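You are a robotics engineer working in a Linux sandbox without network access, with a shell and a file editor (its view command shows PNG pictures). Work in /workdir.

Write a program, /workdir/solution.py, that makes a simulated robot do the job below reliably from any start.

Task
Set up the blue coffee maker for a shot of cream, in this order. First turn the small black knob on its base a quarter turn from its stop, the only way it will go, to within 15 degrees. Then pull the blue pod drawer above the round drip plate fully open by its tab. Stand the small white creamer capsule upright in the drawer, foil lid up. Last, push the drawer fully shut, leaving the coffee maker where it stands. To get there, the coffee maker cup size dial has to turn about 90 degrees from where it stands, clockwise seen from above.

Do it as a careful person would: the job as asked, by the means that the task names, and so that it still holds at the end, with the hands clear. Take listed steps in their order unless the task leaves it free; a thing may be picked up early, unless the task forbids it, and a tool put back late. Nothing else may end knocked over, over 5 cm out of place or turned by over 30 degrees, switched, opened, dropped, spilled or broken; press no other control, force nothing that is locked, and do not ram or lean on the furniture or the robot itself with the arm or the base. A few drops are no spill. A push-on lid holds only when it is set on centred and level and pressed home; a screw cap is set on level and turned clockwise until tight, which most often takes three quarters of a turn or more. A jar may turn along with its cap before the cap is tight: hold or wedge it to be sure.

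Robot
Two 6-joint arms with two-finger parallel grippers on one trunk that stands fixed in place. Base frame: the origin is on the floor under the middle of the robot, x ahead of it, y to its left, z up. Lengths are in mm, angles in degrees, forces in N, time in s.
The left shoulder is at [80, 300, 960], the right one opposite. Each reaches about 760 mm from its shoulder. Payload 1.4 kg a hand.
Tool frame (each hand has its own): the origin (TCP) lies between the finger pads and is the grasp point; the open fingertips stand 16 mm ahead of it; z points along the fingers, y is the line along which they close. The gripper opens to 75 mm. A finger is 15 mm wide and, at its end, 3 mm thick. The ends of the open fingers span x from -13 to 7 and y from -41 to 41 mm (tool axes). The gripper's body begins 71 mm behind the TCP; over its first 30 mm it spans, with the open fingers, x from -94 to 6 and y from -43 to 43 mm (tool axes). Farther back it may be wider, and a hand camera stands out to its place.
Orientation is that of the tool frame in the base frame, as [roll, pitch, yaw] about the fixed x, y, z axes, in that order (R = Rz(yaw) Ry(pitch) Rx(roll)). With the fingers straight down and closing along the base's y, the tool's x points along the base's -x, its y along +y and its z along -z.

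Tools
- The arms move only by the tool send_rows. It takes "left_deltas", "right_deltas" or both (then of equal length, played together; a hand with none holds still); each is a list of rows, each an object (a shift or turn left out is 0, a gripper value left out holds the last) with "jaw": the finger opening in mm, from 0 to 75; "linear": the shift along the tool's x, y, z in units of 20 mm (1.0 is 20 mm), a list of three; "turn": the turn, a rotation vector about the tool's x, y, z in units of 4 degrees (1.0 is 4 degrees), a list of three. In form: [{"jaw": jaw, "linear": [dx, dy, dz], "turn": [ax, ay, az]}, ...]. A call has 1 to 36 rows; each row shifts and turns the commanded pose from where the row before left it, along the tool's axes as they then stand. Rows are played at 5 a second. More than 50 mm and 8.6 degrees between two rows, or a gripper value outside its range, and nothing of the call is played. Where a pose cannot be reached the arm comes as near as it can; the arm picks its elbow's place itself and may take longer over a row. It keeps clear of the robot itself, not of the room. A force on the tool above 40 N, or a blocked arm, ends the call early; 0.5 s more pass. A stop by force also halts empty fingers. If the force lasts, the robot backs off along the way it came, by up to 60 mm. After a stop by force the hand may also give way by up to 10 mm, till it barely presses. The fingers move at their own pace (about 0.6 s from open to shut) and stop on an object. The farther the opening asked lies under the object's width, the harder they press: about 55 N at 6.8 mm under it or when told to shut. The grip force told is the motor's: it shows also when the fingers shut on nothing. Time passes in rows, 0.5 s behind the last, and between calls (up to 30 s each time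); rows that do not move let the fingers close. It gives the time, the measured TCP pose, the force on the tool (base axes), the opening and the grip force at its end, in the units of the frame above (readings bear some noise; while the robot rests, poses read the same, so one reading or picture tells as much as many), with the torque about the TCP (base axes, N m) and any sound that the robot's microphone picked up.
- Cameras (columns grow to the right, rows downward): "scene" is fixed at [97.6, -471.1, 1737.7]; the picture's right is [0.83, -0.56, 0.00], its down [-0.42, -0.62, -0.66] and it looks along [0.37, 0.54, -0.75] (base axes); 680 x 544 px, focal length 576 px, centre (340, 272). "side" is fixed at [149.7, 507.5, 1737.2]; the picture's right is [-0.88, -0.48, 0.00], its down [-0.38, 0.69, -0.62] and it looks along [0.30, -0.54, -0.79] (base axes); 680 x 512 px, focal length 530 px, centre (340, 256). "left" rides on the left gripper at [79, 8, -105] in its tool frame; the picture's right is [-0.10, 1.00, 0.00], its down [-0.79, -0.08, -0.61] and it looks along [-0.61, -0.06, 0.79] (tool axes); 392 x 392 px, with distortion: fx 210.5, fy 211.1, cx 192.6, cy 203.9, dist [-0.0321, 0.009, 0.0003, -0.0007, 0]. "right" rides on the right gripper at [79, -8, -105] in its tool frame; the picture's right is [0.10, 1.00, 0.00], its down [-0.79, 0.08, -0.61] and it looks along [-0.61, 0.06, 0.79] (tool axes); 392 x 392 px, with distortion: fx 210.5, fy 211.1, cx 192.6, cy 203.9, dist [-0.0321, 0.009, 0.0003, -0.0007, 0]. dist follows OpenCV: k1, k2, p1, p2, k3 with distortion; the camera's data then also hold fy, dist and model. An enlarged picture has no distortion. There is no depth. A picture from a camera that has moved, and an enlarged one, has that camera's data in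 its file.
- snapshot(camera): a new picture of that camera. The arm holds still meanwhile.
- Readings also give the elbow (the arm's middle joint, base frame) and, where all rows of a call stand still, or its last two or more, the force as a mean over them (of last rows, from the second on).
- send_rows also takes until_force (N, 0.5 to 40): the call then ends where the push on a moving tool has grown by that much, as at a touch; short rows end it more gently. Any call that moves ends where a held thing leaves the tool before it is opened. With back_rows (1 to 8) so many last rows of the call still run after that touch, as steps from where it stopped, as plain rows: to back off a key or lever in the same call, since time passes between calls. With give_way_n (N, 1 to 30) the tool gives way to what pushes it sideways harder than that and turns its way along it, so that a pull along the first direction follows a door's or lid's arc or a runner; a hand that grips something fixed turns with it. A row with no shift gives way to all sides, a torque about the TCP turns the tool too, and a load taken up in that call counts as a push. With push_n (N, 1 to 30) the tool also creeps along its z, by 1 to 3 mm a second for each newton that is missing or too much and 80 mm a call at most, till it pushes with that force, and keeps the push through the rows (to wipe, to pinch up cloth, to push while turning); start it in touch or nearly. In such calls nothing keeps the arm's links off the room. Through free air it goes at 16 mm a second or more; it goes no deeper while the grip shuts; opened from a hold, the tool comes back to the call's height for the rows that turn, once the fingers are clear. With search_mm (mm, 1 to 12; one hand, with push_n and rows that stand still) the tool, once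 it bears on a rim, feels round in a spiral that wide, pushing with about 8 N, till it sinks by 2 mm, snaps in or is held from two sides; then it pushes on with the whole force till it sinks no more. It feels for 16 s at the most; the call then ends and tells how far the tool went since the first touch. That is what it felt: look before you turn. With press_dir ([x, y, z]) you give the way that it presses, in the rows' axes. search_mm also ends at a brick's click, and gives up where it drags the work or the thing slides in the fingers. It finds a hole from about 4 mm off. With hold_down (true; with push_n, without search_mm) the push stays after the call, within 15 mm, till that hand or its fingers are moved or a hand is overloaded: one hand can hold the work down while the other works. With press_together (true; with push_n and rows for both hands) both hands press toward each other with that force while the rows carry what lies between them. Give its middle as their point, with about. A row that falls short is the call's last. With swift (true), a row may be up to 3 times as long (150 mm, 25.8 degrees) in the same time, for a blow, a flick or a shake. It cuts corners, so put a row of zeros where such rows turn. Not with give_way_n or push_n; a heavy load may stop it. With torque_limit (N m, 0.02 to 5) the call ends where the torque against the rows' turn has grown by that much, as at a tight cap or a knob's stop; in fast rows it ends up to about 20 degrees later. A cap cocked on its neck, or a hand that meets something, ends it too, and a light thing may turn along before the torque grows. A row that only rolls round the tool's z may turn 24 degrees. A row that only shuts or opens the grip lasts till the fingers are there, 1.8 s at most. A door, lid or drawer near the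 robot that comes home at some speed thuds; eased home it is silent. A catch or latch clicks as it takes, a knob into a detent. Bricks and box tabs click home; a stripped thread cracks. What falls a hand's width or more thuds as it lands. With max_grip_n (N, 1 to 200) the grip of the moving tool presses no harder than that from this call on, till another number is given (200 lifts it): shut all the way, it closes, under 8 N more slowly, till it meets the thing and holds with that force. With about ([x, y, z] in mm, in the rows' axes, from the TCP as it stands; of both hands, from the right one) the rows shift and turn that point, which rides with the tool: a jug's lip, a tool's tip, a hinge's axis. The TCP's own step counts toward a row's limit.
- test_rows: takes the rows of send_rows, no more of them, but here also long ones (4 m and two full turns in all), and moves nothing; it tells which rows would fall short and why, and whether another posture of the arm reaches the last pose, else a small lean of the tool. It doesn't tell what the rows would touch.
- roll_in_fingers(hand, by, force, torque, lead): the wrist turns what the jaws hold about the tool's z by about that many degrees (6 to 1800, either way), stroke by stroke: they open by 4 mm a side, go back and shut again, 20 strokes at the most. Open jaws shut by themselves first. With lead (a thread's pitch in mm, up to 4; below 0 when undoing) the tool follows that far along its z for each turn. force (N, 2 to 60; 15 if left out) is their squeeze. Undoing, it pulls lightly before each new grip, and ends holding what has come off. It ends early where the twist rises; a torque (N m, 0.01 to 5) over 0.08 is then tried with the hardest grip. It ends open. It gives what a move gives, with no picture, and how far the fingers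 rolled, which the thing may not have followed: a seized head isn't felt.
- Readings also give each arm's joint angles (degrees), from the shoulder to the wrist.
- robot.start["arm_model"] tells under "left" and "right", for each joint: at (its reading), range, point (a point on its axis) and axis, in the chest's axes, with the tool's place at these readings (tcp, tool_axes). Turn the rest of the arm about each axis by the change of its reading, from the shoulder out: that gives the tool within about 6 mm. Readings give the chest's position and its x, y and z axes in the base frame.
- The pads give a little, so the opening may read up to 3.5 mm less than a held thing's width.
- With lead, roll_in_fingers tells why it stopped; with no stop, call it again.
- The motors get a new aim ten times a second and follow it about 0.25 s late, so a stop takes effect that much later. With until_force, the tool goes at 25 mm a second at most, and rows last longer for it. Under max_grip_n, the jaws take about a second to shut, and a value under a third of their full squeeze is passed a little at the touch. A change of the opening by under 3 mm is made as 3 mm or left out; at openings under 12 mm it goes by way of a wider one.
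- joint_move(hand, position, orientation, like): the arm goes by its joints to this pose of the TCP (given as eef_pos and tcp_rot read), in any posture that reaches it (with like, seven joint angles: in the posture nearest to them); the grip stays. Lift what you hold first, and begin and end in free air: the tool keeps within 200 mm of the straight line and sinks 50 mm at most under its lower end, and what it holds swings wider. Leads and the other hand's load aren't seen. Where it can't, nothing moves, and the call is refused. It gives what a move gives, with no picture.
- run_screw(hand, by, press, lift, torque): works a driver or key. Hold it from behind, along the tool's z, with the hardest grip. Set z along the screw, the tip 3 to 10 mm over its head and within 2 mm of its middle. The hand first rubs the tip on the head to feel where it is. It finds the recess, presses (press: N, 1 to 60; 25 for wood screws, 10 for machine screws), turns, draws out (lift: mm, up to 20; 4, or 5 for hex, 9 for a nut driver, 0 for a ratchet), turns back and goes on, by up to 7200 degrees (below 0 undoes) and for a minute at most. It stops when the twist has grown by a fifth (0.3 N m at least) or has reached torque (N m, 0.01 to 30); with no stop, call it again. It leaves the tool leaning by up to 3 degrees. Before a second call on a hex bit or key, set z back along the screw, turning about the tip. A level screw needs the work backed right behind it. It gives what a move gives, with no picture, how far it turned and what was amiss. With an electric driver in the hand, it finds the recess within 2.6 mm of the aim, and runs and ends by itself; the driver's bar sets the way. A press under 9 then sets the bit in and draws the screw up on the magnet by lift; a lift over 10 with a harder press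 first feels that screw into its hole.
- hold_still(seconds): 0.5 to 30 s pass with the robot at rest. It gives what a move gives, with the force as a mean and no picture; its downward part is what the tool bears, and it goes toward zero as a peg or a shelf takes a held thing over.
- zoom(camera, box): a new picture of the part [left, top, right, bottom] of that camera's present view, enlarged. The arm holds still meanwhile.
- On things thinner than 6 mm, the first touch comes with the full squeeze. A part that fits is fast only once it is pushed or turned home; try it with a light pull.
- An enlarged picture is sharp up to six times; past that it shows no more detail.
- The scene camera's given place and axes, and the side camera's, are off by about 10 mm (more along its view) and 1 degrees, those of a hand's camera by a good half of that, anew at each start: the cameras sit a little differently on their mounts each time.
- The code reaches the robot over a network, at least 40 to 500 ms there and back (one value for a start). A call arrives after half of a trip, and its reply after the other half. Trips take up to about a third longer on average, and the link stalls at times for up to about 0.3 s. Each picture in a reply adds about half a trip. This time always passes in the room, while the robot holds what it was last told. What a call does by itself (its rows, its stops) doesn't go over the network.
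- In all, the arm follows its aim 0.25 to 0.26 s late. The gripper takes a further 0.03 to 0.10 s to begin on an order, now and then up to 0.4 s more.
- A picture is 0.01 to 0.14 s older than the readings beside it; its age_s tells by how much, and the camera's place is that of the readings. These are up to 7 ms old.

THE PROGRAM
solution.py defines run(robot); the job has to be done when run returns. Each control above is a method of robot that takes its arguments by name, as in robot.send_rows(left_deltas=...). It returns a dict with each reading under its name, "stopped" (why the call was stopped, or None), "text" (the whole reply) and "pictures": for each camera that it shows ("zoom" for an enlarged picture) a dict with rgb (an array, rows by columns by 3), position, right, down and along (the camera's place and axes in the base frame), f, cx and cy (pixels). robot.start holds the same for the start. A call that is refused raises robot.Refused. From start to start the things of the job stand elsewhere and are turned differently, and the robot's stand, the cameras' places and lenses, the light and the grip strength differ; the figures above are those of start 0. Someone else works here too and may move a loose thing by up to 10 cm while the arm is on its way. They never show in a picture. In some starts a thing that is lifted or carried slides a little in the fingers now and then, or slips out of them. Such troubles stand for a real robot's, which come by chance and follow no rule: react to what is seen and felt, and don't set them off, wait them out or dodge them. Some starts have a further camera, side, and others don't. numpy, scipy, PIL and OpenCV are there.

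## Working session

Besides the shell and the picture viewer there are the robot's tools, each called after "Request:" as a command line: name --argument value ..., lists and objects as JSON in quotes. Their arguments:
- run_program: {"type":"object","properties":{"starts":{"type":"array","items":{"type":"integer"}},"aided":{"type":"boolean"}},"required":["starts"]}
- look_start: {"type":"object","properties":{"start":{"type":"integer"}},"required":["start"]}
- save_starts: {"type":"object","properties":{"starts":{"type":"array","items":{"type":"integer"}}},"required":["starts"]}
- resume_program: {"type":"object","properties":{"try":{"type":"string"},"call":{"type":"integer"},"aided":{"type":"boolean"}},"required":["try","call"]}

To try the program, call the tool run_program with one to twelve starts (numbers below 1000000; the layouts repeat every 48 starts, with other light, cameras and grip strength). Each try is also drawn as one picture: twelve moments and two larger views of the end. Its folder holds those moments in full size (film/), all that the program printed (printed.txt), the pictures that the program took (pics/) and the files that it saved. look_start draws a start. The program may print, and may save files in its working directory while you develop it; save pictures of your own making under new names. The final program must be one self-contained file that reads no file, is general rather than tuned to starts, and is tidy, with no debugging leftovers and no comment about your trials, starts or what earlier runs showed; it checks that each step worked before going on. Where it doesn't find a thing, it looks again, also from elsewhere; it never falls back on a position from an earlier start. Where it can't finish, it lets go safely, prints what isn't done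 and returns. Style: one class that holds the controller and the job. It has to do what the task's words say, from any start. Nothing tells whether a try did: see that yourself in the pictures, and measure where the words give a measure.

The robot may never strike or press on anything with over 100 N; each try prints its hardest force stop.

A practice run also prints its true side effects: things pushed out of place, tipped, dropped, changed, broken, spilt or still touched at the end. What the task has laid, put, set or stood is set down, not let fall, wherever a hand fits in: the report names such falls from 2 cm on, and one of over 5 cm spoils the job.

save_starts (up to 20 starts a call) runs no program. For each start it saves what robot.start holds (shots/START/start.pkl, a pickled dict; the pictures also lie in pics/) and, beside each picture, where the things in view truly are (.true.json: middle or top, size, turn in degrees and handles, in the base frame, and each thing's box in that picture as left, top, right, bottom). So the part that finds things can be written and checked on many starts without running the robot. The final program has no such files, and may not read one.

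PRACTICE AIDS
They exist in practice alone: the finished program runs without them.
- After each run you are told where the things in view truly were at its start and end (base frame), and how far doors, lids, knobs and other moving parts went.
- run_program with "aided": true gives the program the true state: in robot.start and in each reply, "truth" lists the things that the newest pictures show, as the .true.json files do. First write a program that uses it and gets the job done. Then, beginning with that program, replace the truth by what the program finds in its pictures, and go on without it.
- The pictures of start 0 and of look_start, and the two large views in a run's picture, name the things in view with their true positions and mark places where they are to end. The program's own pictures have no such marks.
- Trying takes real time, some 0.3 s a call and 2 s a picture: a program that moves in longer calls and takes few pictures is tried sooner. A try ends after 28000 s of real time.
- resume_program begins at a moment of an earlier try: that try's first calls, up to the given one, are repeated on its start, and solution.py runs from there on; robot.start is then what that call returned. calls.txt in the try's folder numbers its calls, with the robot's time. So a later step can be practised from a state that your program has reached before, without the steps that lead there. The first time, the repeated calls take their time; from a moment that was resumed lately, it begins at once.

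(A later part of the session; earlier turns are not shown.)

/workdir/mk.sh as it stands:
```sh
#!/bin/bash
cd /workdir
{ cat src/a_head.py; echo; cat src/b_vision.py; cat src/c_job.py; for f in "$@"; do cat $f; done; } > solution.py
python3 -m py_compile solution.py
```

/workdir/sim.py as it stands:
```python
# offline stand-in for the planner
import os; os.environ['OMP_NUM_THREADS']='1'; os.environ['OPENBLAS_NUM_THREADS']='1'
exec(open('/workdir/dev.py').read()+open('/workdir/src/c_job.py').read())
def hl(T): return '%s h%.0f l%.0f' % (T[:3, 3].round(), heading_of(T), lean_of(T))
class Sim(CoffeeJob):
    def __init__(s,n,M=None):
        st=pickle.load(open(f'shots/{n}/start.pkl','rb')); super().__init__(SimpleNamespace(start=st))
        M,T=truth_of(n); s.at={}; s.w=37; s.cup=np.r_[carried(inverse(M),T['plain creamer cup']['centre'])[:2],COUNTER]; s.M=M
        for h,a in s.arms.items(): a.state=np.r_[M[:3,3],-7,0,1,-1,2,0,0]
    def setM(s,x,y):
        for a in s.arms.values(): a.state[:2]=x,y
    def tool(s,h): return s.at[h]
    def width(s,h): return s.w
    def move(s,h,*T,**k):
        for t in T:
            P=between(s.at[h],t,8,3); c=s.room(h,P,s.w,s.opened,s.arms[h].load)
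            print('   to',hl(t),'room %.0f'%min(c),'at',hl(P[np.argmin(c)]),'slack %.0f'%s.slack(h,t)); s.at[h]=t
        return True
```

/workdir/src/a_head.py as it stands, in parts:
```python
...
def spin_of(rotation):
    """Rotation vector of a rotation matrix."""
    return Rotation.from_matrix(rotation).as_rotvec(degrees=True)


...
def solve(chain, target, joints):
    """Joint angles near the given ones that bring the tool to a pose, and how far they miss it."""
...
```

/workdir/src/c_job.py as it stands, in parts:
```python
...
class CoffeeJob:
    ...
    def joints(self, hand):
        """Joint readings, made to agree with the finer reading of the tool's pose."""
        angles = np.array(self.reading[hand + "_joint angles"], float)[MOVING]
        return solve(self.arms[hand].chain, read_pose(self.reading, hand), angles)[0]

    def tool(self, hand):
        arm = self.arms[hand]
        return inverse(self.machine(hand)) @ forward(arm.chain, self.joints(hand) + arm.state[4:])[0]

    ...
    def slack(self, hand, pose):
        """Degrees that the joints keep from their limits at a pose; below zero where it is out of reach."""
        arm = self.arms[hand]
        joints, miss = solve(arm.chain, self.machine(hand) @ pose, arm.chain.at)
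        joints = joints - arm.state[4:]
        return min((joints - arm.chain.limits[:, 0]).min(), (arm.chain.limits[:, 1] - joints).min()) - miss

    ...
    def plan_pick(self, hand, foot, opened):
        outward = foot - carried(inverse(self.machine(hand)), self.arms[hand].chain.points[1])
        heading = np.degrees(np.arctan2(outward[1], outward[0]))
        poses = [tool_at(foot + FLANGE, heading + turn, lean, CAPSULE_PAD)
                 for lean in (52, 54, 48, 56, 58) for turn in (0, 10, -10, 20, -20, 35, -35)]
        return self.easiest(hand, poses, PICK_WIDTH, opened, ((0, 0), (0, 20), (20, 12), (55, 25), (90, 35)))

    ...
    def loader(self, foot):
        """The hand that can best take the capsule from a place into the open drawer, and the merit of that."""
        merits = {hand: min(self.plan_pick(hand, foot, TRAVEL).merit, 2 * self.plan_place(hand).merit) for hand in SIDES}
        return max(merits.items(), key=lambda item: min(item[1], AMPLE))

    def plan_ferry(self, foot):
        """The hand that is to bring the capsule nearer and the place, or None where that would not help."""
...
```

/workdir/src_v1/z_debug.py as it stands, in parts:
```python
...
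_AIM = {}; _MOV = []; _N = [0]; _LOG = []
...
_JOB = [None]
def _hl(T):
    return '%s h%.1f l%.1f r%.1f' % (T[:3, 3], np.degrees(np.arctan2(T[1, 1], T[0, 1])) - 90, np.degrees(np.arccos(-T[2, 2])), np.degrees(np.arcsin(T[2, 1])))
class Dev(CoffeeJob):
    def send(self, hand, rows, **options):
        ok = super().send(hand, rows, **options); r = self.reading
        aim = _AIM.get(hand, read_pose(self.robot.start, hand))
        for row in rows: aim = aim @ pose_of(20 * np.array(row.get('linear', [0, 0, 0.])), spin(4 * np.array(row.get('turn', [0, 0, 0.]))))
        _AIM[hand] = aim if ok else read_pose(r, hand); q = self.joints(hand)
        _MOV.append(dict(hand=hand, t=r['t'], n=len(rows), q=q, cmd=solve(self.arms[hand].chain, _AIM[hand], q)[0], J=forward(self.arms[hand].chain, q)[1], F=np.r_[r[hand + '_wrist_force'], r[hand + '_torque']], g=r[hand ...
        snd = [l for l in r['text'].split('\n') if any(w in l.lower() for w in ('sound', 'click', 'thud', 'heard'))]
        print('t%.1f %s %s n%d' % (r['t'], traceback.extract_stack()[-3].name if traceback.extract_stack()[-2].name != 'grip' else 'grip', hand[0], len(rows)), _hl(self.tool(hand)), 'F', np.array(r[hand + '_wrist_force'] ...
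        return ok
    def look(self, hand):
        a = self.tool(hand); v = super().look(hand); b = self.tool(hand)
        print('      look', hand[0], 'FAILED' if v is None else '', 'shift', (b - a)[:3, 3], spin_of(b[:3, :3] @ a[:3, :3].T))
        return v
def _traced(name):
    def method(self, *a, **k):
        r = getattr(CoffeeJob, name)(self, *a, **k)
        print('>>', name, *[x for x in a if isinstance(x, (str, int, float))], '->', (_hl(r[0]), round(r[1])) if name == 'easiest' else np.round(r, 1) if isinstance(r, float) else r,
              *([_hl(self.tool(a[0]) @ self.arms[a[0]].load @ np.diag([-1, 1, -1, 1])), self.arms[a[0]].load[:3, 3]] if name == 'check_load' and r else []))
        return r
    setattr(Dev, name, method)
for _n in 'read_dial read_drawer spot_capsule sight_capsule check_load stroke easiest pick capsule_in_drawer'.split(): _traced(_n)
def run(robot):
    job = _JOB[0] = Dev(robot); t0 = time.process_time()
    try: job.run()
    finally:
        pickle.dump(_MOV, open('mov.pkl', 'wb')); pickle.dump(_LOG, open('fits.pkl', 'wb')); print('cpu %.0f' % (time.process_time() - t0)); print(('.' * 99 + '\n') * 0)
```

```bash
cd /workdir; cat > t22.py <<'E'
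exec(open('sim.py').read())
for n in range(int(sys.argv[1]),int(sys.argv[2])):
    s=Sim(n); t=time.time(); f=s.plan_ferry(s.cup); h,m=s.loader(s.cup)
    if f: h=f[0]
    p=s.plan_pick(h,s.cup,0 if f else 95)
    print('%2d'%n,s.M[:2,3].round(),s.cup[:2].round(),'direct %s %.0f'%(s.loader(s.cup)[0][0],m),'ferry',f and (f[0][0],f[1][:2],s.loader(f[1])[0][0]),'pick',hl(p.pose)[-8:],'m%.0f sl%.0f'%(p.merit,s.slack(h,p.pose)),'%.1fs'%(time.time()-t))
E
(python3 t22.py 0 20 > /tmp/a.txt & python3 t22.py 20 40 > /tmp/b.txt; wait); cat /tmp/a.txt /tmp/b.txt
```

```text
 0 [641.   4.] [   6. -145.] direct r 22 ferry None pick  h23 l52 m24 sl49 3.8s
 1 [691.  54.] [ -80. -169.] direct r 9 ferry ('r', array([-120., -135.]), 'l') pick  h28 l52 m24 sl59 9.2s
 2 [691.  54.] [ -17. -118.] direct r 9 ferry ('r', array([-120., -135.]), 'l') pick  h39 l54 m17 sl24 11.9s
 3 [641.   4.] [-132. -120.] direct l 23 ferry None pick  h-2 l52 m23 sl34 2.0s
 4 [641.   4.] [ -10. -164.] direct r 22 ferry None pick  h22 l52 m24 sl57 3.7s
 5 [691.  54.] [  13. -107.] direct r 4 ferry ('r', array([-120., -135.]), 'l') pick  h29 l56 m4 sl4 13.0s
 6 [641.  54.] [  42. -141.] direct r 16 ferry None pick  h27 l52 m23 sl23 4.3s
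 7 [691.  54.] [ -69. -148.] direct r 9 ferry ('r', array([-120., -135.]), 'l') pick  h29 l52 m24 sl51 9.3s
 8 [691.   4.] [ -70. -159.] direct r 15 ferry None pick  h24 l52 m25 sl59 4.4s
 9 [691.   4.] [ -60. -139.] direct r 15 ferry None pick  h25 l52 m24 sl53 4.3s
10 [641.   4.] [ -64. -137.] direct r 22 ferry None pick  h27 l52 m25 sl70 3.4s
11 [741.   4.] [ -22. -133.] direct r 9 ferry None pick  h23 l56 m11 sl17 14.5s
12 [691.   4.] [ -45. -130.] direct r 15 ferry None pick  h25 l52 m24 sl46 4.2s
13 [641.   4.] [  60. -147.] direct r 22 ferry None pick  h21 l52 m23 sl23 3.8s
14 [691.  54.] [ -45. -162.] direct r 9 ferry ('r', array([-120., -135.]), 'l') pick  h27 l52 m24 sl45 9.7s
15 [741.   4.] [ -24. -125.] direct r 9 ferry None pick  h23 l56 m10 sl16 14.7s
16 [741. 104.] [ -81. -129.] direct l 8 ferry ('r', array([-120., -135.]), 'l') pick  h34 l54 m18 sl22 12.3s
17 [641.   4.] [  31. -117.] direct r 20 ferry None pick  h45 l52 m20 sl26 4.2s
18 [641.   4.] [   3. -156.] direct r 22 ferry None pick  h22 l52 m24 sl52 3.8s
19 [691.  54.] [-120. -129.] direct l 21 ferry None pick h-10 l52 m21 sl34 2.5s
20 [691. 104.] [ -63. -156.] direct l 16 ferry None pick h-16 l54 m16 sl23 4.4s
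21 [641.   4.] [  56. -151.] direct r 22 ferry None pick  h21 l52 m24 sl27 3.8s
22 [641. 104.] [ -99. -157.] direct l 26 ferry None pick h-20 l52 m26 sl54 2.5s
23 [641.  54.] [ -69. -125.] direct l 18 ferry None pick ] h5 l52 m18 sl18 3.9s
24 [641.   4.] [-106. -135.] direct r 22 ferry None pick  h30 l52 m24 sl71 3.0s
25 [741.  54.] [ -39. -169.] direct r -1 ferry ('r', array([-140., -135.]), 'l') pick  h25 l54 m18 sl23 14.3s
26 [741.  54.] [-132.  -98.] direct l -1 ferry ('r', array([-140., -135.]), 'l') pick  h35 l52 m25 sl44 10.8s
27 [691.  54.] [  32. -159.] direct r 9 ferry ('r', array([-120., -135.]), 'l') pick  h24 l56 m10 sl12 12.6s
28 [691. -46.] [ -44. -166.] direct r 22 ferry None pick  h17 l52 m24 sl55 4.2s
29 [641.   4.] [  29. -134.] direct r 22 ferry None pick  h23 l52 m24 sl38 4.0s
30 [641. 104.] [  21. -121.] direct r 9 ferry ('r', array([-120., -135.]), 'l') pick  h33 l54 m17 sl23 11.5s
31 [641. 104.] [   7. -118.] direct r 9 ferry ('r', array([-120., -135.]), 'l') pick  h44 l52 m20 sl20 9.4s
32 [741.  54.] [ -27. -137.] direct r -1 ferry ('r', array([-140., -135.]), 'l') pick  h27 l56 m7 sl7 14.8s
33 [691.  54.] [  49. -146.] direct r -46 ferry ('r', array([-120., -135.]), 'l') pick  h25 l58 m-46 sl-46 13.0s
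34 [691.  54.] [  34. -154.] direct r 7 ferry ('r', array([-120., -135.]), 'l') pick  h24 l56 m7 sl7 12.4s
35 [691.  54.] [-128. -172.] direct l 25 ferry None pick h-34 l52 m25 sl32 2.4s
36 [691. 104.] [ -39. -125.] direct l 11 ferry ('r', array([-140., -135.]), 'l') pick  h34 l52 m21 sl21 9.6s
37 [691.   4.] [-104. -182.] direct r 15 ferry None pick  h23 l52 m24 sl72 4.2s
38 [641.  54.] [  -9. -148.] direct r 16 ferry None pick  h28 l52 m24 sl49 3.9s
39 [741.  54.] [ -87. -165.] direct r -1 ferry ('r', array([-140., -135.]), 'l') pick  h27 l52 m24 sl41 11.7s
```

```bash
cd /workdir; python3 - <<'E'
s=open('src/z_debug.py').read()
a=s.index("class Dev(")
s=s[:a]+'''class Dev(CoffeeJob):
    def send(self, hand, aims, jaw=None, **options):
        ok = super().send(hand, aims, jaw, **options); r = self.reading
        q = self.joints(hand); cmd = solve(self.arms[hand].chain, self.arms[hand].aim, q)[0]
        _MOV.append(dict(hand=hand, t=r['t'], n=len(aims), q=q, cmd=cmd, F=np.r_[r[hand + '_wrist_force'], r[hand + '_torque']], g=r[hand + '_gripper_force']))
        snd = [l for l in r['text'].split('\\n') if any(w in l.lower() for w in ('sound', 'click', 'thud', 'heard'))]
        who = [f.name for f in traceback.extract_stack() if f.name not in ('send', 'follow', 'move', 'method')][-1]
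        miss = (self.tool(hand) - _AIM[0])[:3, 3] if _AIM.get(0) is not None else ''; _AIM[0] = None
        print('t%.1f %s %s n%d' % (r['t'], who, hand[0], len(aims)), _hl(self.tool(hand)), 'miss', miss, 'e', cmd - q, 'el%.0f' % q[2], 'F', np.array(r[hand + '_wrist_force']).round(), 'w', r[hand + '_width'], r[hand + '_gripper_force'], r['stopped'] or '', *snd)
        if not ok: print('TEXT', r['text'][:600])
        return ok
    def follow(self, hand, poses, *a, **k):
        _AIM[0] = poses[-1]; return super().follow(hand, poses, *a, **k)
    def look(self, hand):
        a = self.tool(hand); v = super().look(hand); b = self.tool(hand)
        print('      look', hand[0], '' if v else 'FAILED', 'shift', (b - a)[:3, 3], spin_of(b[:3, :3] @ a[:3, :3].T))
        return v
def _traced(name):
    def method(self, *a, **k):
        try: r = getattr(CoffeeJob, name)(self, *a, **k)
        except RuntimeError as e:
            print('!!', name, e); _ERR.append('%s: %s' % (name, str(e)[:50])); raise
        if name in _QUIET: return r
        print('>>', name, *[x for x in a if isinstance(x, (str, int, float))], '->', np.round(r, 1) if isinstance(r, float) else r,
              *([_hl(self.tool(a[0]) @ self.arms[a[0]].load @ np.diag([-1, 1, -1, 1])), self.arms[a[0]].load[:3, 3]] if name == 'check_load' else []))
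        return r
    setattr(Dev, name, method)
_ERR = []
_QUIET = 'turn_dial open_drawer shut_drawer load_capsule fetch_capsule find_capsule'.split()
for _n in 'read_dial read_drawer spot_capsule sight_capsule check_load slide capsule_is_in_drawer plan_ferry let_go'.split() + _QUIET:
    if hasattr(CoffeeJob, _n): _traced(_n)
def run(robot):
    job = _JOB[0] = Dev(robot); t0 = time.process_time()
    try: job.run()
    finally:
        pickle.dump(_MOV, open('mov.pkl', 'wb')); pickle.dump(_LOG, open('fits.pkl', 'wb')); print((' ' * 99 + '\\n') * 30); print('cpu %.0f' % (time.process_time() - t0), _ERR)
'''
open('src/z_debug.py','w').write(s)
E
./mk.sh src/z_debug.py
```

```text
(no output)
```

Request:
run_program --starts '[0,26,11,22]' --aided true

```text
start 0: the program ran to its end; ended at 160 s after 108 calls; force stops 0; side effects: none; picture: runs/010_start0/film.png
truly, at the start (base frame, mm): coffee maker cup size dial middle [569.0, 49.0, 997.0], turned to 0.0 degrees (shut 0.0, open 120.0); coffee maker pod drawer middle [610.0, 8.0, 1119.0], slid to 0.0 (shut 0.0, open 95.0); plain creamer cup middle [629.0, -141.0, 962.0], turned -18.0 degrees; sideboard drawer middle [581.0, 205.0, 804.0], slid to 0.0 (shut 0.0, open 254.0); mug middle [589.0, 450.0, 1002.0], turned 0.0 degrees; silicone bar mat middle [625.0, 225.0, 951.0], turned 0.0 degrees; coffee maker brew button middle [559.0, -24.0, 989.0], slid to -0.0 (shut 0.0, open 3.0); mug middle [695.0, 332.0, 1001.0], turned -75.0 degrees; coffee maker middle [641.0, 4.0, 1088.0], turned -97.0 degrees
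truly, at the end (base frame, mm): coffee maker cup size dial middle [569.0, 49.0, 997.0], turned to 89.6 degrees (shut 0.0, open 120.0); coffee maker pod drawer middle [610.0, 8.0, 1119.0], slid to 0.0 (shut 0.0, open 95.0); plain creamer cup middle [631.0, 2.0, 1124.0], turned -41.0 degrees; inside of the coffee maker pod drawer top [630.0, 5.0, 1111.0], turned -97.0 degrees; mug middle [589.0, 450.0, 1002.0], turned 0.0 degrees; silicone bar mat middle [625.0, 225.0, 951.0], turned 0.0 degrees; mug middle [695.0, 332.0, 1001.0], turned -75.0 degrees; coffee maker brew button middle [559.0, -24.0, 989.0], slid to -0.0 (shut 0.0, open 3.0); sideboard drawer middle [581.0, 205.0, 804.0], slid to 0.0 (shut 0.0, open 254.0); coffee maker water lid middle [633.0, 5.0, 1229.0], turned to -0.0 degrees (shut 0.0, open 100.0); quail figurine middle [683.0, 550.0, 1025.0], turned 170.0 degrees; coffee maker middle [641.0, 4.0, 1088.0], turned -97.0 degrees; lattice panel middle [803.0, 220.0, 1115.0], turned -90.0 degrees
truly, parts that move: coffee maker cup size dial turns from 0 (shut) to 120 (open) degrees: 0 at the start, 0 to 89.6 on the way, 89.6 at the end; coffee maker pod drawer slides from 0 (shut) to 95 (open) mm: 0 at the start, 0 to 95 on the way, 0 at the end; sideboard drawer slides from 0 (shut) to 254 (open) mm: 0 at the start, 0 to 0 on the way, 0 at the end; coffee maker brew button slides from 0 (shut) to 3 (open) mm: -0 at the start, -0 to -0 on the way, -0 at the end; coffee maker water lid turns from 0 (shut) to 100 (open) degrees: -0 at the start, -0 to -0 on the way, -0 at the end; air conditioner front grille turns from 0 (shut) to 85 (open) degrees: -0 at the start, -0 to -0 on the way, -0 at the end
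                                                                                        
                                                                                                   
                                                                                                   
                                                                                                   
                                                                                                   
                                                                                                   
                                                                                                   
                                                                                                   
                                                                                                   
                                                                                                   
                                                                                                   
                                                                                                   
                                                                                                   
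                                                                                                   
                                                                                                   
                                                                                                   
                                                                                                   
                                                                                                   
                                                                                                   
                                                                                                   
                                                                                                   
                                                                                                   
                                                                                                   
                                                                                                   
                                                                                                   

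cpu 32 []

start 26: the program ran to its end; ended at 276 s after 131 calls; force stops 0; side effects: none; picture: runs/010_start26/film.png
truly, at the start (base frame, mm): coffee maker cup size dial middle [669.0, 99.0, 997.0], turned to 0.0 degrees (shut 0.0, open 120.0); coffee maker pod drawer middle [710.0, 58.0, 1119.0], slid to 0.0 (shut 0.0, open 95.0); plain creamer cup middle [598.0, -27.0, 962.0], turned -8.0 degrees; sideboard drawer middle [681.0, 255.0, 804.0], slid to 0.0 (shut 0.0, open 254.0); silicone bar mat middle [725.0, 275.0, 951.0], turned 0.0 degrees; mug middle [689.0, 500.0, 1002.0], turned 0.0 degrees; coffee maker brew button middle [659.0, 26.0, 989.0], slid to -0.0 (shut 0.0, open 3.0); mug middle [795.0, 382.0, 1001.0], turned -75.0 degrees
truly, at the end (base frame, mm): coffee maker cup size dial middle [669.0, 99.0, 997.0], turned to 89.8 degrees (shut 0.0, open 120.0); coffee maker pod drawer middle [710.0, 58.0, 1119.0], slid to 0.1 (shut 0.0, open 95.0); plain creamer cup middle [726.0, 56.0, 1124.0], turned 5.0 degrees; inside of the coffee maker pod drawer top [730.0, 55.0, 1111.0], turned -97.0 degrees; silicone bar mat middle [725.0, 275.0, 951.0], turned 0.0 degrees; mug middle [689.0, 500.0, 1002.0], turned 0.0 degrees; coffee maker brew button middle [659.0, 26.0, 989.0], slid to -0.0 (shut 0.0, open 3.0); sideboard drawer middle [681.0, 255.0, 804.0], slid to 0.0 (shut 0.0, open 254.0); mug middle [795.0, 382.0, 1001.0], turned -75.0 degrees; coffee maker water lid middle [733.0, 55.0, 1229.0], turned to -0.0 degrees (shut 0.0, open 100.0)
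truly, parts that move: coffee maker cup size dial turns from 0 (shut) to 120 (open) degrees: 0 at the start, 0 to 89.8 on the way, 89.8 at the end; coffee maker pod drawer slides from 0 (shut) to 95 (open) mm: 0 at the start, 0 to 95 on the way, 0.1 at the end; sideboard drawer slides from 0 (shut) to 254 (open) mm: 0 at the start, 0 to 0 on the way, 0 at the end; coffee maker brew button slides from 0 (shut) to 3 (open) mm: -0 at the start, -0 to -0 on the way, -0 at the end; coffee maker water lid turns from 0 (shut) to 100 (open) degrees: -0 at the start, -0 to -0 on the way, -0 at the end; air conditioner front grille turns from 0 (shut) to 85 (open) degrees: -0 at the start, -0 to -0 on the way, -0 at the end
                                                                                        
                                                                                                   
                                                                                                   
                                                                                                   
                                                                                                   
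                                                                                                   
                                                                                                   
                                                                                                   
                                                                                                   
                                                                                                   
                                                                                                   
                                                                                                   
                                                                                                   
                                                                                                   
                                                                                                   
                                                                                                   
                                                                                                   
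                                                                                                   
                                                                                                   
                                                                                                   
                                                                                                   
                                                                                                   
                                                                                                   
                                                                                                   
                                                                                                   

cpu 48 []

start 11: the program ran to its end; ended at 238 s after 133 calls; force stops 0; side effects: none; picture: runs/010_start11/film.png
truly, at the start (base frame, mm): coffee maker cup size dial middle [669.0, 49.0, 997.0], turned to 0.0 degrees (shut 0.0, open 120.0); coffee maker pod drawer middle [710.0, 8.0, 1119.0], slid to 0.0 (shut 0.0, open 95.0); plain creamer cup middle [703.0, -125.0, 962.0], turned -85.0 degrees; sideboard drawer middle [681.0, 205.0, 804.0], slid to 0.0 (shut 0.0, open 254.0); mug middle [689.0, 450.0, 1002.0], turned 0.0 degrees; silicone bar mat middle [725.0, 225.0, 951.0], turned 0.0 degrees; coffee maker brew button middle [659.0, -24.0, 989.0], slid to -0.0 (shut 0.0, open 3.0); mug middle [795.0, 332.0, 1001.0], turned -75.0 degrees
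truly, at the end (base frame, mm): coffee maker cup size dial middle [669.0, 50.0, 997.0], turned to 90.0 degrees (shut 0.0, open 120.0); coffee maker pod drawer middle [710.0, 8.0, 1119.0], slid to 0.0 (shut 0.0, open 95.0); plain creamer cup middle [737.0, 8.0, 1124.0], turned -59.0 degrees; mug middle [689.0, 450.0, 1002.0], turned 0.0 degrees; silicone bar mat middle [725.0, 225.0, 951.0], turned 0.0 degrees; coffee maker brew button middle [658.0, -23.0, 989.0], slid to -0.0 (shut 0.0, open 3.0); sideboard drawer middle [681.0, 205.0, 804.0], slid to 0.0 (shut 0.0, open 254.0); mug middle [795.0, 332.0, 1001.0], turned -75.0 degrees
truly, parts that move: coffee maker cup size dial turns from 0 (shut) to 120 (open) degrees: 0 at the start, 0 to 90 on the way, 90 at the end; coffee maker pod drawer slides from 0 (shut) to 95 (open) mm: 0 at the start, 0 to 95 on the way, 0 at the end; sideboard drawer slides from 0 (shut) to 254 (open) mm: 0 at the start, 0 to 0 on the way, 0 at the end; coffee maker brew button slides from 0 (shut) to 3 (open) mm: -0 at the start, -0 to -0 on the way, -0 at the end; coffee maker water lid turns from 0 (shut) to 100 (open) degrees: -0 at the start, -0 to -0 on the way, -0 at the end; air conditioner front grille turns from 0 (shut) to 85 (open) degrees: -0 at the start, -0 to -0 on the way, -0 at the end
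                                                                                        
                                                                                                   
                                                                                                   
                                                                                                   
                                                                                                   
                                                                                                   
                                                                                                   
                                                                                                   
                                                                                                   
                                                                                                   
                                                                                                   
                                                                                                   
                                                                                                   
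                                                                                                   
                                                                                                   
                                                                                                   
                                                                                                   
                                                                                                   
                                                                                                   
                                                                                                   
                                                                                                   
                                                                                                   
                                                                                                   
                                                                                                   
                                                                                                   

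cpu 72 []

start 22: the program crashed; ended at 100 s after 100 calls; force stops 0; side effects: none; picture: runs/010_start22/film.png
truly, at the start (base frame, mm): coffee maker cup size dial middle [569.0, 149.0, 997.0], turned to 0.0 degrees (shut 0.0, open 120.0); coffee maker pod drawer middle [610.0, 108.0, 1119.0], slid to 0.0 (shut 0.0, open 95.0); plain creamer cup middle [524.0, -40.0, 962.0], turned -52.0 degrees; sideboard drawer middle [581.0, 305.0, 804.0], slid to 0.0 (shut 0.0, open 254.0); silicone bar mat middle [625.0, 325.0, 951.0], turned 0.0 degrees; coffee maker brew button middle [559.0, 76.0, 989.0], slid to -0.0 (shut 0.0, open 3.0); mug middle [589.0, 550.0, 1002.0], turned 0.0 degrees; mug middle [695.0, 432.0, 1001.0], turned -75.0 degrees
truly, at the end (base frame, mm): coffee maker cup size dial middle [569.0, 149.0, 997.0], turned to 89.4 degrees (shut 0.0, open 120.0); coffee maker pod drawer middle [610.0, 108.0, 1119.0], slid to 0.0 (shut 0.0, open 95.0); plain creamer cup middle [524.0, -40.0, 962.0], turned -52.0 degrees; coffee maker brew button middle [559.0, 76.0, 989.0], slid to -0.0 (shut 0.0, open 3.0); silicone bar mat middle [625.0, 325.0, 951.0], turned 0.0 degrees; coffee maker water lid middle [633.0, 105.0, 1229.0], turned to -0.0 degrees (shut 0.0, open 100.0); mug middle [589.0, 550.0, 1002.0], turned 0.0 degrees; sideboard drawer middle [581.0, 305.0, 804.0], slid to 0.0 (shut 0.0, open 254.0); coffee maker middle [641.0, 104.0, 1088.0], turned -97.0 degrees; mug middle [695.0, 432.0, 1001.0], turned -75.0 degrees; lattice panel middle [803.0, 320.0, 1115.0], turned -90.0 degrees
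truly, parts that move: coffee maker cup size dial turns from 0 (shut) to 120 (open) degrees: 0 at the start, 0 to 89.4 on the way, 89.4 at the end; coffee maker pod drawer slides from 0 (shut) to 95 (open) mm: 0 at the start, 0 to 0 on the way, 0 at the end; sideboard drawer slides from 0 (shut) to 254 (open) mm: 0 at the start, 0 to 0 on the way, 0 at the end; coffee maker brew button slides from 0 (shut) to 3 (open) mm: -0 at the start, -0 to -0 on the way, -0 at the end; coffee maker water lid turns from 0 (shut) to 100 (open) degrees: -0 at the start, -0 to -0 on the way, -0 at the end
                
                                                                                                   
                                                                                                   
                                                                                                   
                                                                                                   
                                                                                                   
                                                                                                   
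                                                                                                   
                                                                                                   
                                                                                                   
                                                                                                   
                                                                                                   
                                                                                                   
                                                                                                   
                                                                                                   
                                                                                                   
                                                                                                   

cpu 18 ['find_capsule: the capsule was not found', 'find_capsule: the capsule was not found', 'find_capsule: the capsule was not found', 'find_capsule: the capsule was not found', 'find_capsule: the capsule was not found', 'find_capsule: the capsule was not found']
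Traceback (most recent call last):
  File "solution.py", line 1265, in run
    try: job.run()
         ~~~~~~~^^
  File "solution.py", line 1196, in run
    self.persist(self.capsule_is_at_hand, self.fetch_capsule, 5)
    ~~~~~~~~~~~~^^^^^^^^^^^^^^^^^^^^^^^^^^^^^^^^^^^^^^^^^^^^^^^^
  File "solution.py", line 1191, in persist
    raise RuntimeError(trouble)
RuntimeError: the capsule was not found
```

```bash
cd /workdir; grep -v "fit#\|^ *$" runs/010_start11/printed.txt | cut -c1-175 | sed -n 20,130p; grep -A8 "read_dial -> -" runs/010_start22/printed.txt; ls runs/010_start22/pics | tail -8
```

```text
t33.4 settle l n1 [-84.1  37.3  49.7] h-13.5 l64.6 r0.1 miss [-1.  -0.2 -1.1] e [ 0.2 -1.1  0.4 -0.8  0.6 -0.1] el60 F [ 5. -2. -1.] w 32.4 0.1 
t34.2 settle l n1 [-83.3  39.   51.9] h-13.0 l65.2 r0.0 miss [-0.2  1.5  1. ] e [ 0.3 -0.7 -0.  -0.3  0.5  0.3] el60 F [12. -6.  1.] w 32.4 0.0 
t35.6 grip l n4 [-83.5  39.4  49.7] h-12.9 l65.0 r0.1 miss  e [-0.  -0.1 -0.2  0.1 -0.1  0. ] el60 F [ 1. -1.  0.] w 19.5 18.2 
t38.5 stroke l n11 [-83.1  43.   49.5] h-43.5 l64.4 r-0.0 miss [-2.2  0.8 -0.2] e [-0.2  0.9 -0.5 -0.5 -0.5 -0.1] el42 F [-11.   2.  -1.] w 19.5 18.0  heard: click
t39.3 grip l n1 [-83.2  42.6  49.8] h-43.5 l64.2 r-0.1 miss  e [-0.1 -0.3  0.7 -0.7 -0.1 -0. ] el42 F [-10.   3.  -0.] w 19.5 17.9 
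t41.8 grip l n4 [-83.5  42.1  50. ] h-43.6 l64.2 r-0.1 miss  e [-0.1 -0.3  0.8 -0.8 -0.   0. ] el41 F [-1. -1. -1.] w 32.4 0.2 
t43.8 swing l n7 [-82.6  36.8  48.1] h-15.1 l65.0 r0.1 miss [ 0.4 -0.9 -2.7] e [ 0.1 -0.8  0.5 -0.1  0.3  0.4] el60 F [ 8. -3.  1.] w 32.4 0.1 
t44.6 reach l n1 [-83.   37.7  48.9] h-13.8 l64.9 r-0.0 miss [-0.1  0.3 -1.3] e [ 0.2 -0.9 -0.6  0.4  0.5  0.4] el60 F [ 8. -3. -1.] w 32.4 0.0 
      look l  shift [ 0.   0.4 -0.7] [0.  0.1 0.1]
t45.8 reach l n1 [-83.3  38.3  49.2] h-13.7 l64.6 r-0.0 miss [-0.3  0.8 -1.7] e [ 0.3 -1.  -0.4 -0.   0.6  0.4] el60 F [-0.  1. -2.] w 32.4 0.0 
t46.6 settle l n1 [-83.1  38.1  50.1] h-13.7 l64.8 r-0.0 miss [-0.1  0.5 -0.8] e [ 0.4 -1.1  0.6 -0.6  0.7  0.4] el60 F [ 7. -2.  1.] w 32.4 0.1 
t48.0 grip l n4 [-83.3  39.   48.6] h-13.4 l64.6 r0.2 miss  e [-0.  -0.  -0.2 -0.  -0.3  0.1] el60 F [ 7. -3.  1.] w 19.5 17.6 
t50.9 stroke l n11 [-82.7  43.2  47.4] h-43.0 l64.0 r-0.0 miss [-1.7  1.5 -1.2] e [-0.1  0.8 -0.5 -0.4 -0.5 -0.1] el42 F [-17.   4.  -0.] w 19.5 18.1 
t51.7 grip l n1 [-83.2  42.5  48. ] h-43.1 l63.9 r-0.0 miss  e [-0.1 -0.1  0.4 -0.5  0.   0. ] el42 F [-6.  2.  0.] w 19.5 17.8 
t53.8 grip l n4 [-83.4  42.   48.2] h-43.1 l63.9 r-0.0 miss  e [-0.1 -0.   0.3 -0.4 -0.1  0. ] el42 F [ 1. -0. -1.] w 32.4 0.2 
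t55.8 swing l n7 [-83.2  38.1  47.7] h-14.9 l64.6 r-0.0 miss [-0.2  0.4 -3.2] e [ 0.2 -0.8  0.4 -0.5  0.3  0.2] el60 F [ 9. -3.  2.] w 32.4 0.0 
t57.6 turn_dial l n6 [-125.1   49.4   76.3] h-15.1 l65.1 r0.0 miss [1.3 0.1 0.5] e [-0.  -1.1  0.8 -0.5 -0.2 -0.2] el74 F [ 7. -2.  1.] w 32.4 0.0 
t62.4 travel l n16 [-413.   220.8  136.4] h-3.0 l55.4 r-0.0 miss [-2.9 -0.6  0.7] e [-0.1 -0.2  0.3  0.4 -0.1 -0.2] el117 F [-1. -2. -1.] w 32.4 0.0 
>> read_dial -> -29.9
>> spot_capsule scene 300 -> [ -21.3 -133.4   -2.9]
>> plan_ferry -> ('right', array([-140., -120.,   -3.]))
>> plan_ferry -> ('right', array([-140., -120.,   -3.]))
t86.1 lift_from_start r n11 [-334.  -343.9  141. ] h16.8 l55.1 r-0.0 miss [-2.4  1.4  2.5] e [-0.7 -0.2 -0.2 -0.9 -0.9 -0.6] el116 F [-2.  3. -5.] w 74.9 0.0 
t89.4 travel r n10 [-232.7 -188.4  156.6] h34.9 l59.8 r0.1 miss [ 2.3  1.6 -3.4] e [ 0.1  0.1 -0.5 -0.1 -0.4 -0.4] el94 F [-4. -2. -2.] w 74.9 0.1 
      look r  shift [-7.7 14.7 12.8] [ 0.6 -2.1  0.3]
t92.7 travel r n6 [-164.1 -178.8  113.6] h39.9 l52.2 r-0.1 miss [ 0.9  1.2 -1.4] e [-0.3  0.6 -0.9  1.1 -0.6 -0.5] el73 F [-8. -1. -4.] w 74.9 0.0 
      look r  shift [ 0.4  1.5 -0.5] [0.  0.  0.1]
t96.4 travel r n7 [ -76.4 -157.8   52.4] h22.8 l56.2 r0.1 miss [ 1.8 -0.5  0.8] e [ 0.3  0.4 -0.3 -0.5  0.5  0.2] el64 F [-6. -2. -2.] w 58.1 0.1 
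      look r  shift [ 1.1 -1.6 -3.1] [ 0.3 -0.4 -0.2]
>> sight_capsule right 14 -> [ -24.9 -134.5   -2.1]
t99.0 pick r n7 [ -50.  -144.8   39.2] h22.6 l56.3 r-0.2 miss [-0.6  0.  -0.3] e [ 0.2  1.2 -1.8  1.3  0.1 -0.2] el49 F [-8. -3. -2.] w 58.1 0.0 
>> sight_capsule right 5 -> [ -26.1 -134.4   -2.7]
t100.8 pick r n4 [ -37.9 -139.3   27.1] h23.0 l55.6 r0.0 miss [-0.1  0.  -3.8] e [ 0.1  0.8 -0.7  0.5 -0.2 -0.2] el40 F [-9. -3. -2.] w 58.1 0.1 
>> sight_capsule right 3 -> [ -26.3 -135.7   -2.7]
t102.1 pick r n2 [ -31.2 -139.9   27.5] h22.6 l56.0 r-0.2 miss [ 1.2 -1.6  0.6] e [-0.   0.3  0.3 -0.1  0.   0.1] el35 F [-2.  1. -1.] w 58.1 0.1 
t103.0 settle r n1 [ -32.1 -135.8   28.7] h23.1 l56.4 r0.2 miss [0.4 2.5 1.8] e [ 0.  -0.8  1.  -0.3 -0.1  0.2] el36 F [12.  3.  3.] w 58.1 0.0 
t104.3 grip r n4 [ -32.7 -136.2   31.3] h23.1 l56.4 r0.1 miss  e [-0.   0.1  0.4 -0.5 -0.1 -0. ] el35 F [4. 1. 1.] w 39.0 0.1 
t105.8 pick r n4 [ -32.8 -137.    46.9] h23.0 l56.1 r0.2 miss [-0.1 -0.8 -0.4] e [ 0.1 -0.3  1.6 -1.  -0.  -0. ] el22 F [-2.  0. -1.] w 35.9 11.7 
>> check_load right -> None [ -24.7 -133.1   13. ] h1.7 l0.6 r0.4 [23.2  0.3 26.3]
t110.1 travel r n13 [-149.1 -125.5   42.4] h28.4 l55.8 r-0.2 miss [-1.3 -0.8 -4.7] e [ 0.1  0.5  0.4 -0.7  0.   0.3] el85 F [3. 1. 3.] w 35.9 11.5 
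      look r  shift [-0.9  0.6 -1. ] [-0.   0.   0.1]
>> check_load right -> None [-142.4 -120.5    7.5] h7.7 l0.8 r-0.1 [23.1  0.3 26.4]
t111.7 set_down r n2 [-148.2 -125.3   36.7] h28.5 l55.9 r0.1 miss [-0.3 -0.7 -0.4] e [-0.1  0.5  0.9 -1.4 -0.2  0.3] el85 F [-0.  1.  3.] w 35.9 11.4 
t112.7 set_down r n2 [-148.2 -124.9   30.2] h28.4 l56.2 r-0.1 miss [-0.3 -0.2 -0.9] e [ 0.1  0.6  0.8 -0.7  0.1  0.3] el87 F [3. 1. 2.] w 35.9 11.4 
t113.5 grip r n1 [-148.7 -124.3   31. ] h28.5 l56.2 r-0.1 miss  e [-0.1  0.1  0.1 -0.2  0.1 -0. ] el87 F [0. 1. 0.] w 35.9 10.9 
t115.2 grip r n4 [-148.7 -124.3   30.9] h28.5 l56.2 r-0.1 miss  e [-0.1  0.1  0.1 -0.1  0.1 -0. ] el87 F [0. 1. 0.] w 46.8 0.0 
t117.4 ferry r n8 [-195.9 -149.9   50. ] h28.6 l56.0 r-0.1 miss [ 1.1  0.7 -1. ] e [-0.2 -1.1  0.9  0.1 -0.3 -0.1] el99 F [2. 1. 1.] w 46.8 0.1 
t121.3 travel r n13 [-346.  -332.8  141.6] h16.3 l55.6 r-0.0 miss [-3.3  0.7  6.2] e [-0.3 -0.3  0.2 -0.4 -0.3 -0.4] el116 F [ 1.  0. -0.] w 46.8 0.1 
>> spot_capsule scene 300 -> [-141.8 -121.4   -3. ]
>> plan_ferry -> None
>> read_drawer -> -0.0
t136.5 travel l n16 [-158.4   10.4  165.6] h-7.9 l61.7 r0.1 miss [1.6 0.4 1.1] e [ 0.3 -0.4  1.8 -1.1  0.4  0.3] el46 F [-6.  5. -6.] w 44.5 0.1 
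      look l  shift [ 0.5 -0.9  2.9] [-0.1 -0.5 -0.2]
t138.5 face_drawer l n5 [-135.     3.4  168.8] h-4.0 l75.5 r0.4 miss [ 0.6 -0.2 -2.9] e [ 0.2 -1.1  1.3 -1.2  0.3 -0.1] el65 F [11. -8.  4.] w 44.5 0.1 
t139.9 reach l n4 [-103.2    1.7  169.1] h-4.2 l76.0 r0.0 miss [ 0.8  0.4 -1.8] e [-0.   0.6 -0.8  0.7 -0.  -0.1] el51 F [-9.  4. -4.] w 44.5 0.0 
      look l FAILED shift [0. 0. 0.] [0. 0. 0.]
t141.6 reach l n3 [-93.6   1.3 172.7] h-4.0 l76.2 r-0.1 miss [0.2 0.7 1. ] e [-0.1  0.8 -0.9  0.8 -0.  -0. ] el44 F [-8.  4. -5.] w 44.5 0.0 
t143.0 grip l n4 [-93.9   3.3 175.7] h-3.5 l76.2 r0.0 miss  e [ 0.  -0.1  1.  -0.9 -0.5 -0. ] el44 F [ 6. -4.  3.] w 25.0 22.1 
t147.9 slide l n21 [-174.7    1.5  175.7] h-3.0 l76.8 r-0.6 miss [ 3.2 -1.8 -0.1] e [ 0.  -1.3  1.1  0.4 -0.3 -0.3] el79 F [ 6. -5.  2.] w 24.6 20.8 
t149.3 slide l n4 [-188.9    1.2  176.1] h-3.4 l76.8 r-0.6 miss [ 2.3 -2.1  0.4] e [ 0.1 -1.5  0.8  0.7  0.2 -0.2] el83 F [ 7. -5.  2.] w 24.6 20.9 
t150.2 slide l n1 [-189.6    0.1  175.8] h-3.5 l77.1 r-0.7 miss [ 4.  -3.2  0. ] e [ 0.1 -1.8  0.8  2.3 -0.  -0.6] el83 F [ 2. -2. -2.] w 24.6 21.2 
t151.0 slide l n1 [-189.9    1.2  176.2] h-3.3 l77.3 r-0.8 miss [ 6.3 -2.   0.4] e [ 0.3 -2.1  1.1  2.5  0.4 -0.8] el84 F [ 9. -6.  1.] w 24.6 20.9 
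>> slide left -1 96.0 -> 95.9
t151.8 grip l n1 [-188.8    1.7  175.7] h-3.2 l77.3 r-0.9 miss  e [ 0.1 -0.2  0.1  0.1  0.  -0.1] el84 F [-1.  0. -1.] w 24.6 21.0 
t153.4 grip l n4 [-189.     1.4  175.7] h-3.2 l77.3 r-0.9 miss  e [ 0.  -0.2  0.1  0.  -0.  -0.1] el84 F [ 0.  1. -1.] w 43.7 0.0 
t155.1 open_drawer l n5 [-233.4    5.   176.1] h-3.4 l77.1 r-0.6 miss [0.5 1.1 0.5] e [ 0.4 -0.7  0.8 -0.9  0.6  0.5] el94 F [ 6. -2.  2.] w 43.7 0.1 
t159.3 travel l n14 [-410.4  220.2  136.5] h-3.1 l55.1 r-0.1 miss [-0.2 -1.7 -0.3] e [-0.5 -0.6  0.6  0.5 -0.4 -0.4] el116 F [ 0. -1.  0.] w 43.7 0.0 
>> read_drawer -> 95.2
>> spot_capsule scene 33 -> None
>> spot_capsule side 33 -> None
>> capsule_is_in_drawer -> False
>> read_drawer -> 95.1
>> spot_capsule scene 300 -> [-140.8 -122.2   -3. ]
>> plan_ferry -> None
t178.0 travel l n18 [-199.6 -100.3   50.7] h-20.3 l55.8 r0.1 miss [-1.   0.5 -0.9] e [-0.2  0.8 -0.8  0.3 -0.4 -0.2] el67 F [-8.  6. -3.] w 57.7 0.0 
      look l  shift [ 0.1 -2.6 -0.6] [-0.1  0.  -0.2]
>> sight_capsule left 14 -> [-140.8 -122.    -2. ]
t181.0 pick l n8 [-164.4 -112.3   40.5] h-20.5 l56.0 r0.1 miss [1.4 0.5 0.9] e [-0.1  0.4  0.2 -0.2 -0.3 -0. ] el51 F [-12.   8.  -4.] w 57.7 0.1 
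>> sight_capsule left 5 -> [-140.7 -121.3   -2.2]
t182.6 pick l n4 [-153.2 -117.2   30.7] h-20.4 l56.1 r0.1 miss [-0.7 -0.3 -0.6] e [-0.2  0.9 -1.2  0.8 -0.4  0.2] el46 F [-8.  6. -2.] w 57.7 0.1 
>> sight_capsule left 3 -> [-140.3 -121.2   -2.6]
t183.9 pick l n2 [-147.7 -116.9   25.1] h-20.2 l56.0 r0.1 miss [-1.2  2.  -1.9] e [-0.1  1.9 -3.1  1.8 -0.4  0.1] el43 F [-7.  5. -2.] w 57.7 0.2 
t184.7 settle l n1 [-148.3 -119.4   23.4] h-20.7 l55.5 r-0.1 miss [-1.8 -0.5 -3.6] e [ 0.1  1.2 -1.4  0.6 -0.   0.3] el42 F [-6.  6. -2.] w 57.7 0.0 
t186.7 grip l n4 [-148.7 -118.3   21.4] h-20.5 l55.3 r0.0 miss  e [ 0.   0.2 -0.7  0.3 -0.2 -0. ] el42 F [-10.   8.   0.] w 36.7 11.3 
t188.1 pick l n4 [-148.5 -118.3   38.3] h-20.5 l55.2 r0.0 miss [ 0.2 -0.   0.9] e [ 0.   0.2  0.5 -0.5 -0.1 -0. ] el34 F [-7.  5. -3.] w 36.3 10.6 
>> check_load left -> None [-141.4 -120.7   15.1] h-0.2 l1.5 r0.3 [14.7  0.2 19.4]
t196.9 travel l n31 [-129.8    3.3  225.7] h-3.8 l75.6 r0.1 miss [-1.6  2.  -1.7] e [-0.1  1.3 -1.6  0.4 -0.4 -0.3] el39 F [-13.   7.  -8.] w 36.3 10.6 
      look l  shift [ 0.8 -1.5  0.9] [-0.1  0.  -0.3]
>> check_load left -> None [-113.     0.5  207.8] h11.2 l18.8 r-5.7 [14.2 -0.2 20.2]
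>> read_drawer -> 95.2
t200.3 put_in_drawer l n6 [-119.8    1.7  194.1] h-4.1 l72.0 r0.3 miss [ 1.3  0.4 -7. ] e [-0.   0.3  0.3 -0.5 -0.1  0.3] el38 F [-12.   6.  -7.] w 36.3 10.7 
      look l  shift [-0.2 -0.1 -0.4] [ 0.   0.1 -0. ]
>> check_load left -> None [-105.3    0.4  173.9] h11.5 l15.1 r-4.3 [14.2 -0.2 20.2]
t201.9 set_down l n2 [-119.6    0.6  187.2] h-4.1 l73.3 r-0.2 miss [ 1.6 -0.6  0.1] e [ 0.2 -0.9  0.5 -0.1  0.5  0.3] el47 F [11. -7.  6.] w 36.3 10.3 
t203.2 set_down l n3 [-120.4   -0.6  187.5] h-4.1 l74.3 r-0.5 miss [ 0.7 -1.8  6.4] e [ 0.1 -0.5  0.2  0.9  0.4  0.1] el50 F [11. -8.  5.] w 36.3 10.5 
t204.2 settle l n2 [-120.2    2.4  186.5] h-3.9 l73.8 r-0.3 miss [1.  1.2 5.4] e [-0.   0.8 -0.2  1.1  0.1 -0.3] el49 F [-3.  0. -1.] w 36.3 10.6 
t205.0 grip l n1 [-120.7    2.8  187.8] h-3.9 l73.8 r-0.4 miss  e [ 0.   0.1  0.2 -0.3  0.  -0.1] el49 F [ 3. -1.  2.] w 36.3 11.0 
t206.4 grip l n4 [-120.7    2.8  187.7] h-3.9 l73.8 r-0.4 miss  e [ 0.   0.1  0.1 -0.2  0.  -0. ] el49 F [ 1. -2.  1.] w 47.2 0.1 
t208.8 put_in_drawer l n8 [-131.2    4.4  235.8] h-3.7 l77.3 r-0.3 miss [-0.5  1.   6.1] e [ 0.2 -0.8  0.9 -0.3  0.1 -0. ] el42 F [ 8. -5.  4.] w 47.2 0.1 
t213.9 travel l n17 [-411.5  221.1  138.4] h-2.9 l55.3 r0.1 miss [-1.4 -0.1 -0.2] e [-0.1 -0.3  0.3  0.6 -0.2 -0.1] el117 F [ 2. -1.  2.] w 47.2 0.1 
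>> spot_capsule scene 33 -> [-99.1   5.6 158.1]
>> capsule_is_in_drawer -> True
>> read_drawer -> 94.8
t219.2 travel l n13 [-255.2    9.9  162.6] h-8.0 l61.8 r0.3 miss [-0.3 -0.1 -1.9] e [ 0.1  0.6 -0.6  0.3  0.2  0.4] el82 F [-3.  4. -2.] w 44.5 0.0 
      look l  shift [-0.6  4.2  0.3] [ 0.1 -0.   0.2]
t221.9 face_drawer l n9 [-220.8    0.9  170. ] h0.2 l85.6 r0.3 miss [ 0.5  0.9 -2.6] e [ 0.2  0.4  0.5 -0.6  0.2 -0.2] el101 F [ 1. -1.  2.] w 44.5 0.0 
t223.8 shut_drawer l n6 [-185.6    0.9  170.2] h0.1 l85.7 r0.5 miss [-0.3  0.9 -2.4] e [-0.2  0.6 -0.7  0.3 -0.5  0.1] el93 F [-4.  3. -1.] w 44.5 0.0 
t224.6 settle l n1 [-184.7   -0.5  172.4] h-0.2 l86.0 r0.0 miss [ 0.6 -0.5 -0.2] e [-0.1  0.4 -0.5 -0.2 -0.3  0.3] el93 F [-4.  2. -1.] w 44.5 0.1 
t229.9 slide l n23 [-93.9  -0.1 170.7] h-0.2 l85.6 r0.2 miss [-0.5  0.3 -1.7] e [-0.2  0.7 -0.7  0.  -0.3 -0.2] el63 F [-6.  4. -2.] w 44.5 0.0 
t231.1 slide l n3 [-86.2  -0.9 173.2] h-0.2 l85.3 r0.3 miss [-3.2 -0.4  0.8] e [-0.4  1.2 -0.7 -0.8 -0.5  0. ] el59 F [-13.   7.  -5.] w 44.5 0.3  heard: click
>> slide left 1 103.2147857483422 -> 98.5
>> read_dial -> -28.9
   fit#10 spot_capsule q0.25 n75 motion [-2.  -3.1 -0.  -0.   0.   0. ]
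   fit#11 spot_capsule q0.29 n77 motion [ 0.1 -5.3  0.  -0.   0.   0. ]
   fit#12 spot_capsule q0.19 n73 motion [-11.4   0.3  -0.1  -0.    0.    0. ]
   fit#13 spot_capsule q0.33 n70 motion [-4.5  4.1 -0.1  0.   0.   0. ]
>> spot_capsule scene 300 -> None
   fit#14 spot_capsule q0.48 n38 motion [-2.4  6.  -0.1  0.   0.  -0. ]
   fit#15 spot_capsule q0.39 n37 motion [-6.8  2.5 -0.1  0.   0.  -0. ]
   fit#16 spot_capsule q0.42 n33 motion [10.8 -4.   0.1 -0.  -0.  -0. ]
113_zoom.json
113_zoom.png
115_zoom.json
115_zoom.png
116_zoom.json
116_zoom.png
117_zoom.json
117_zoom.png
```

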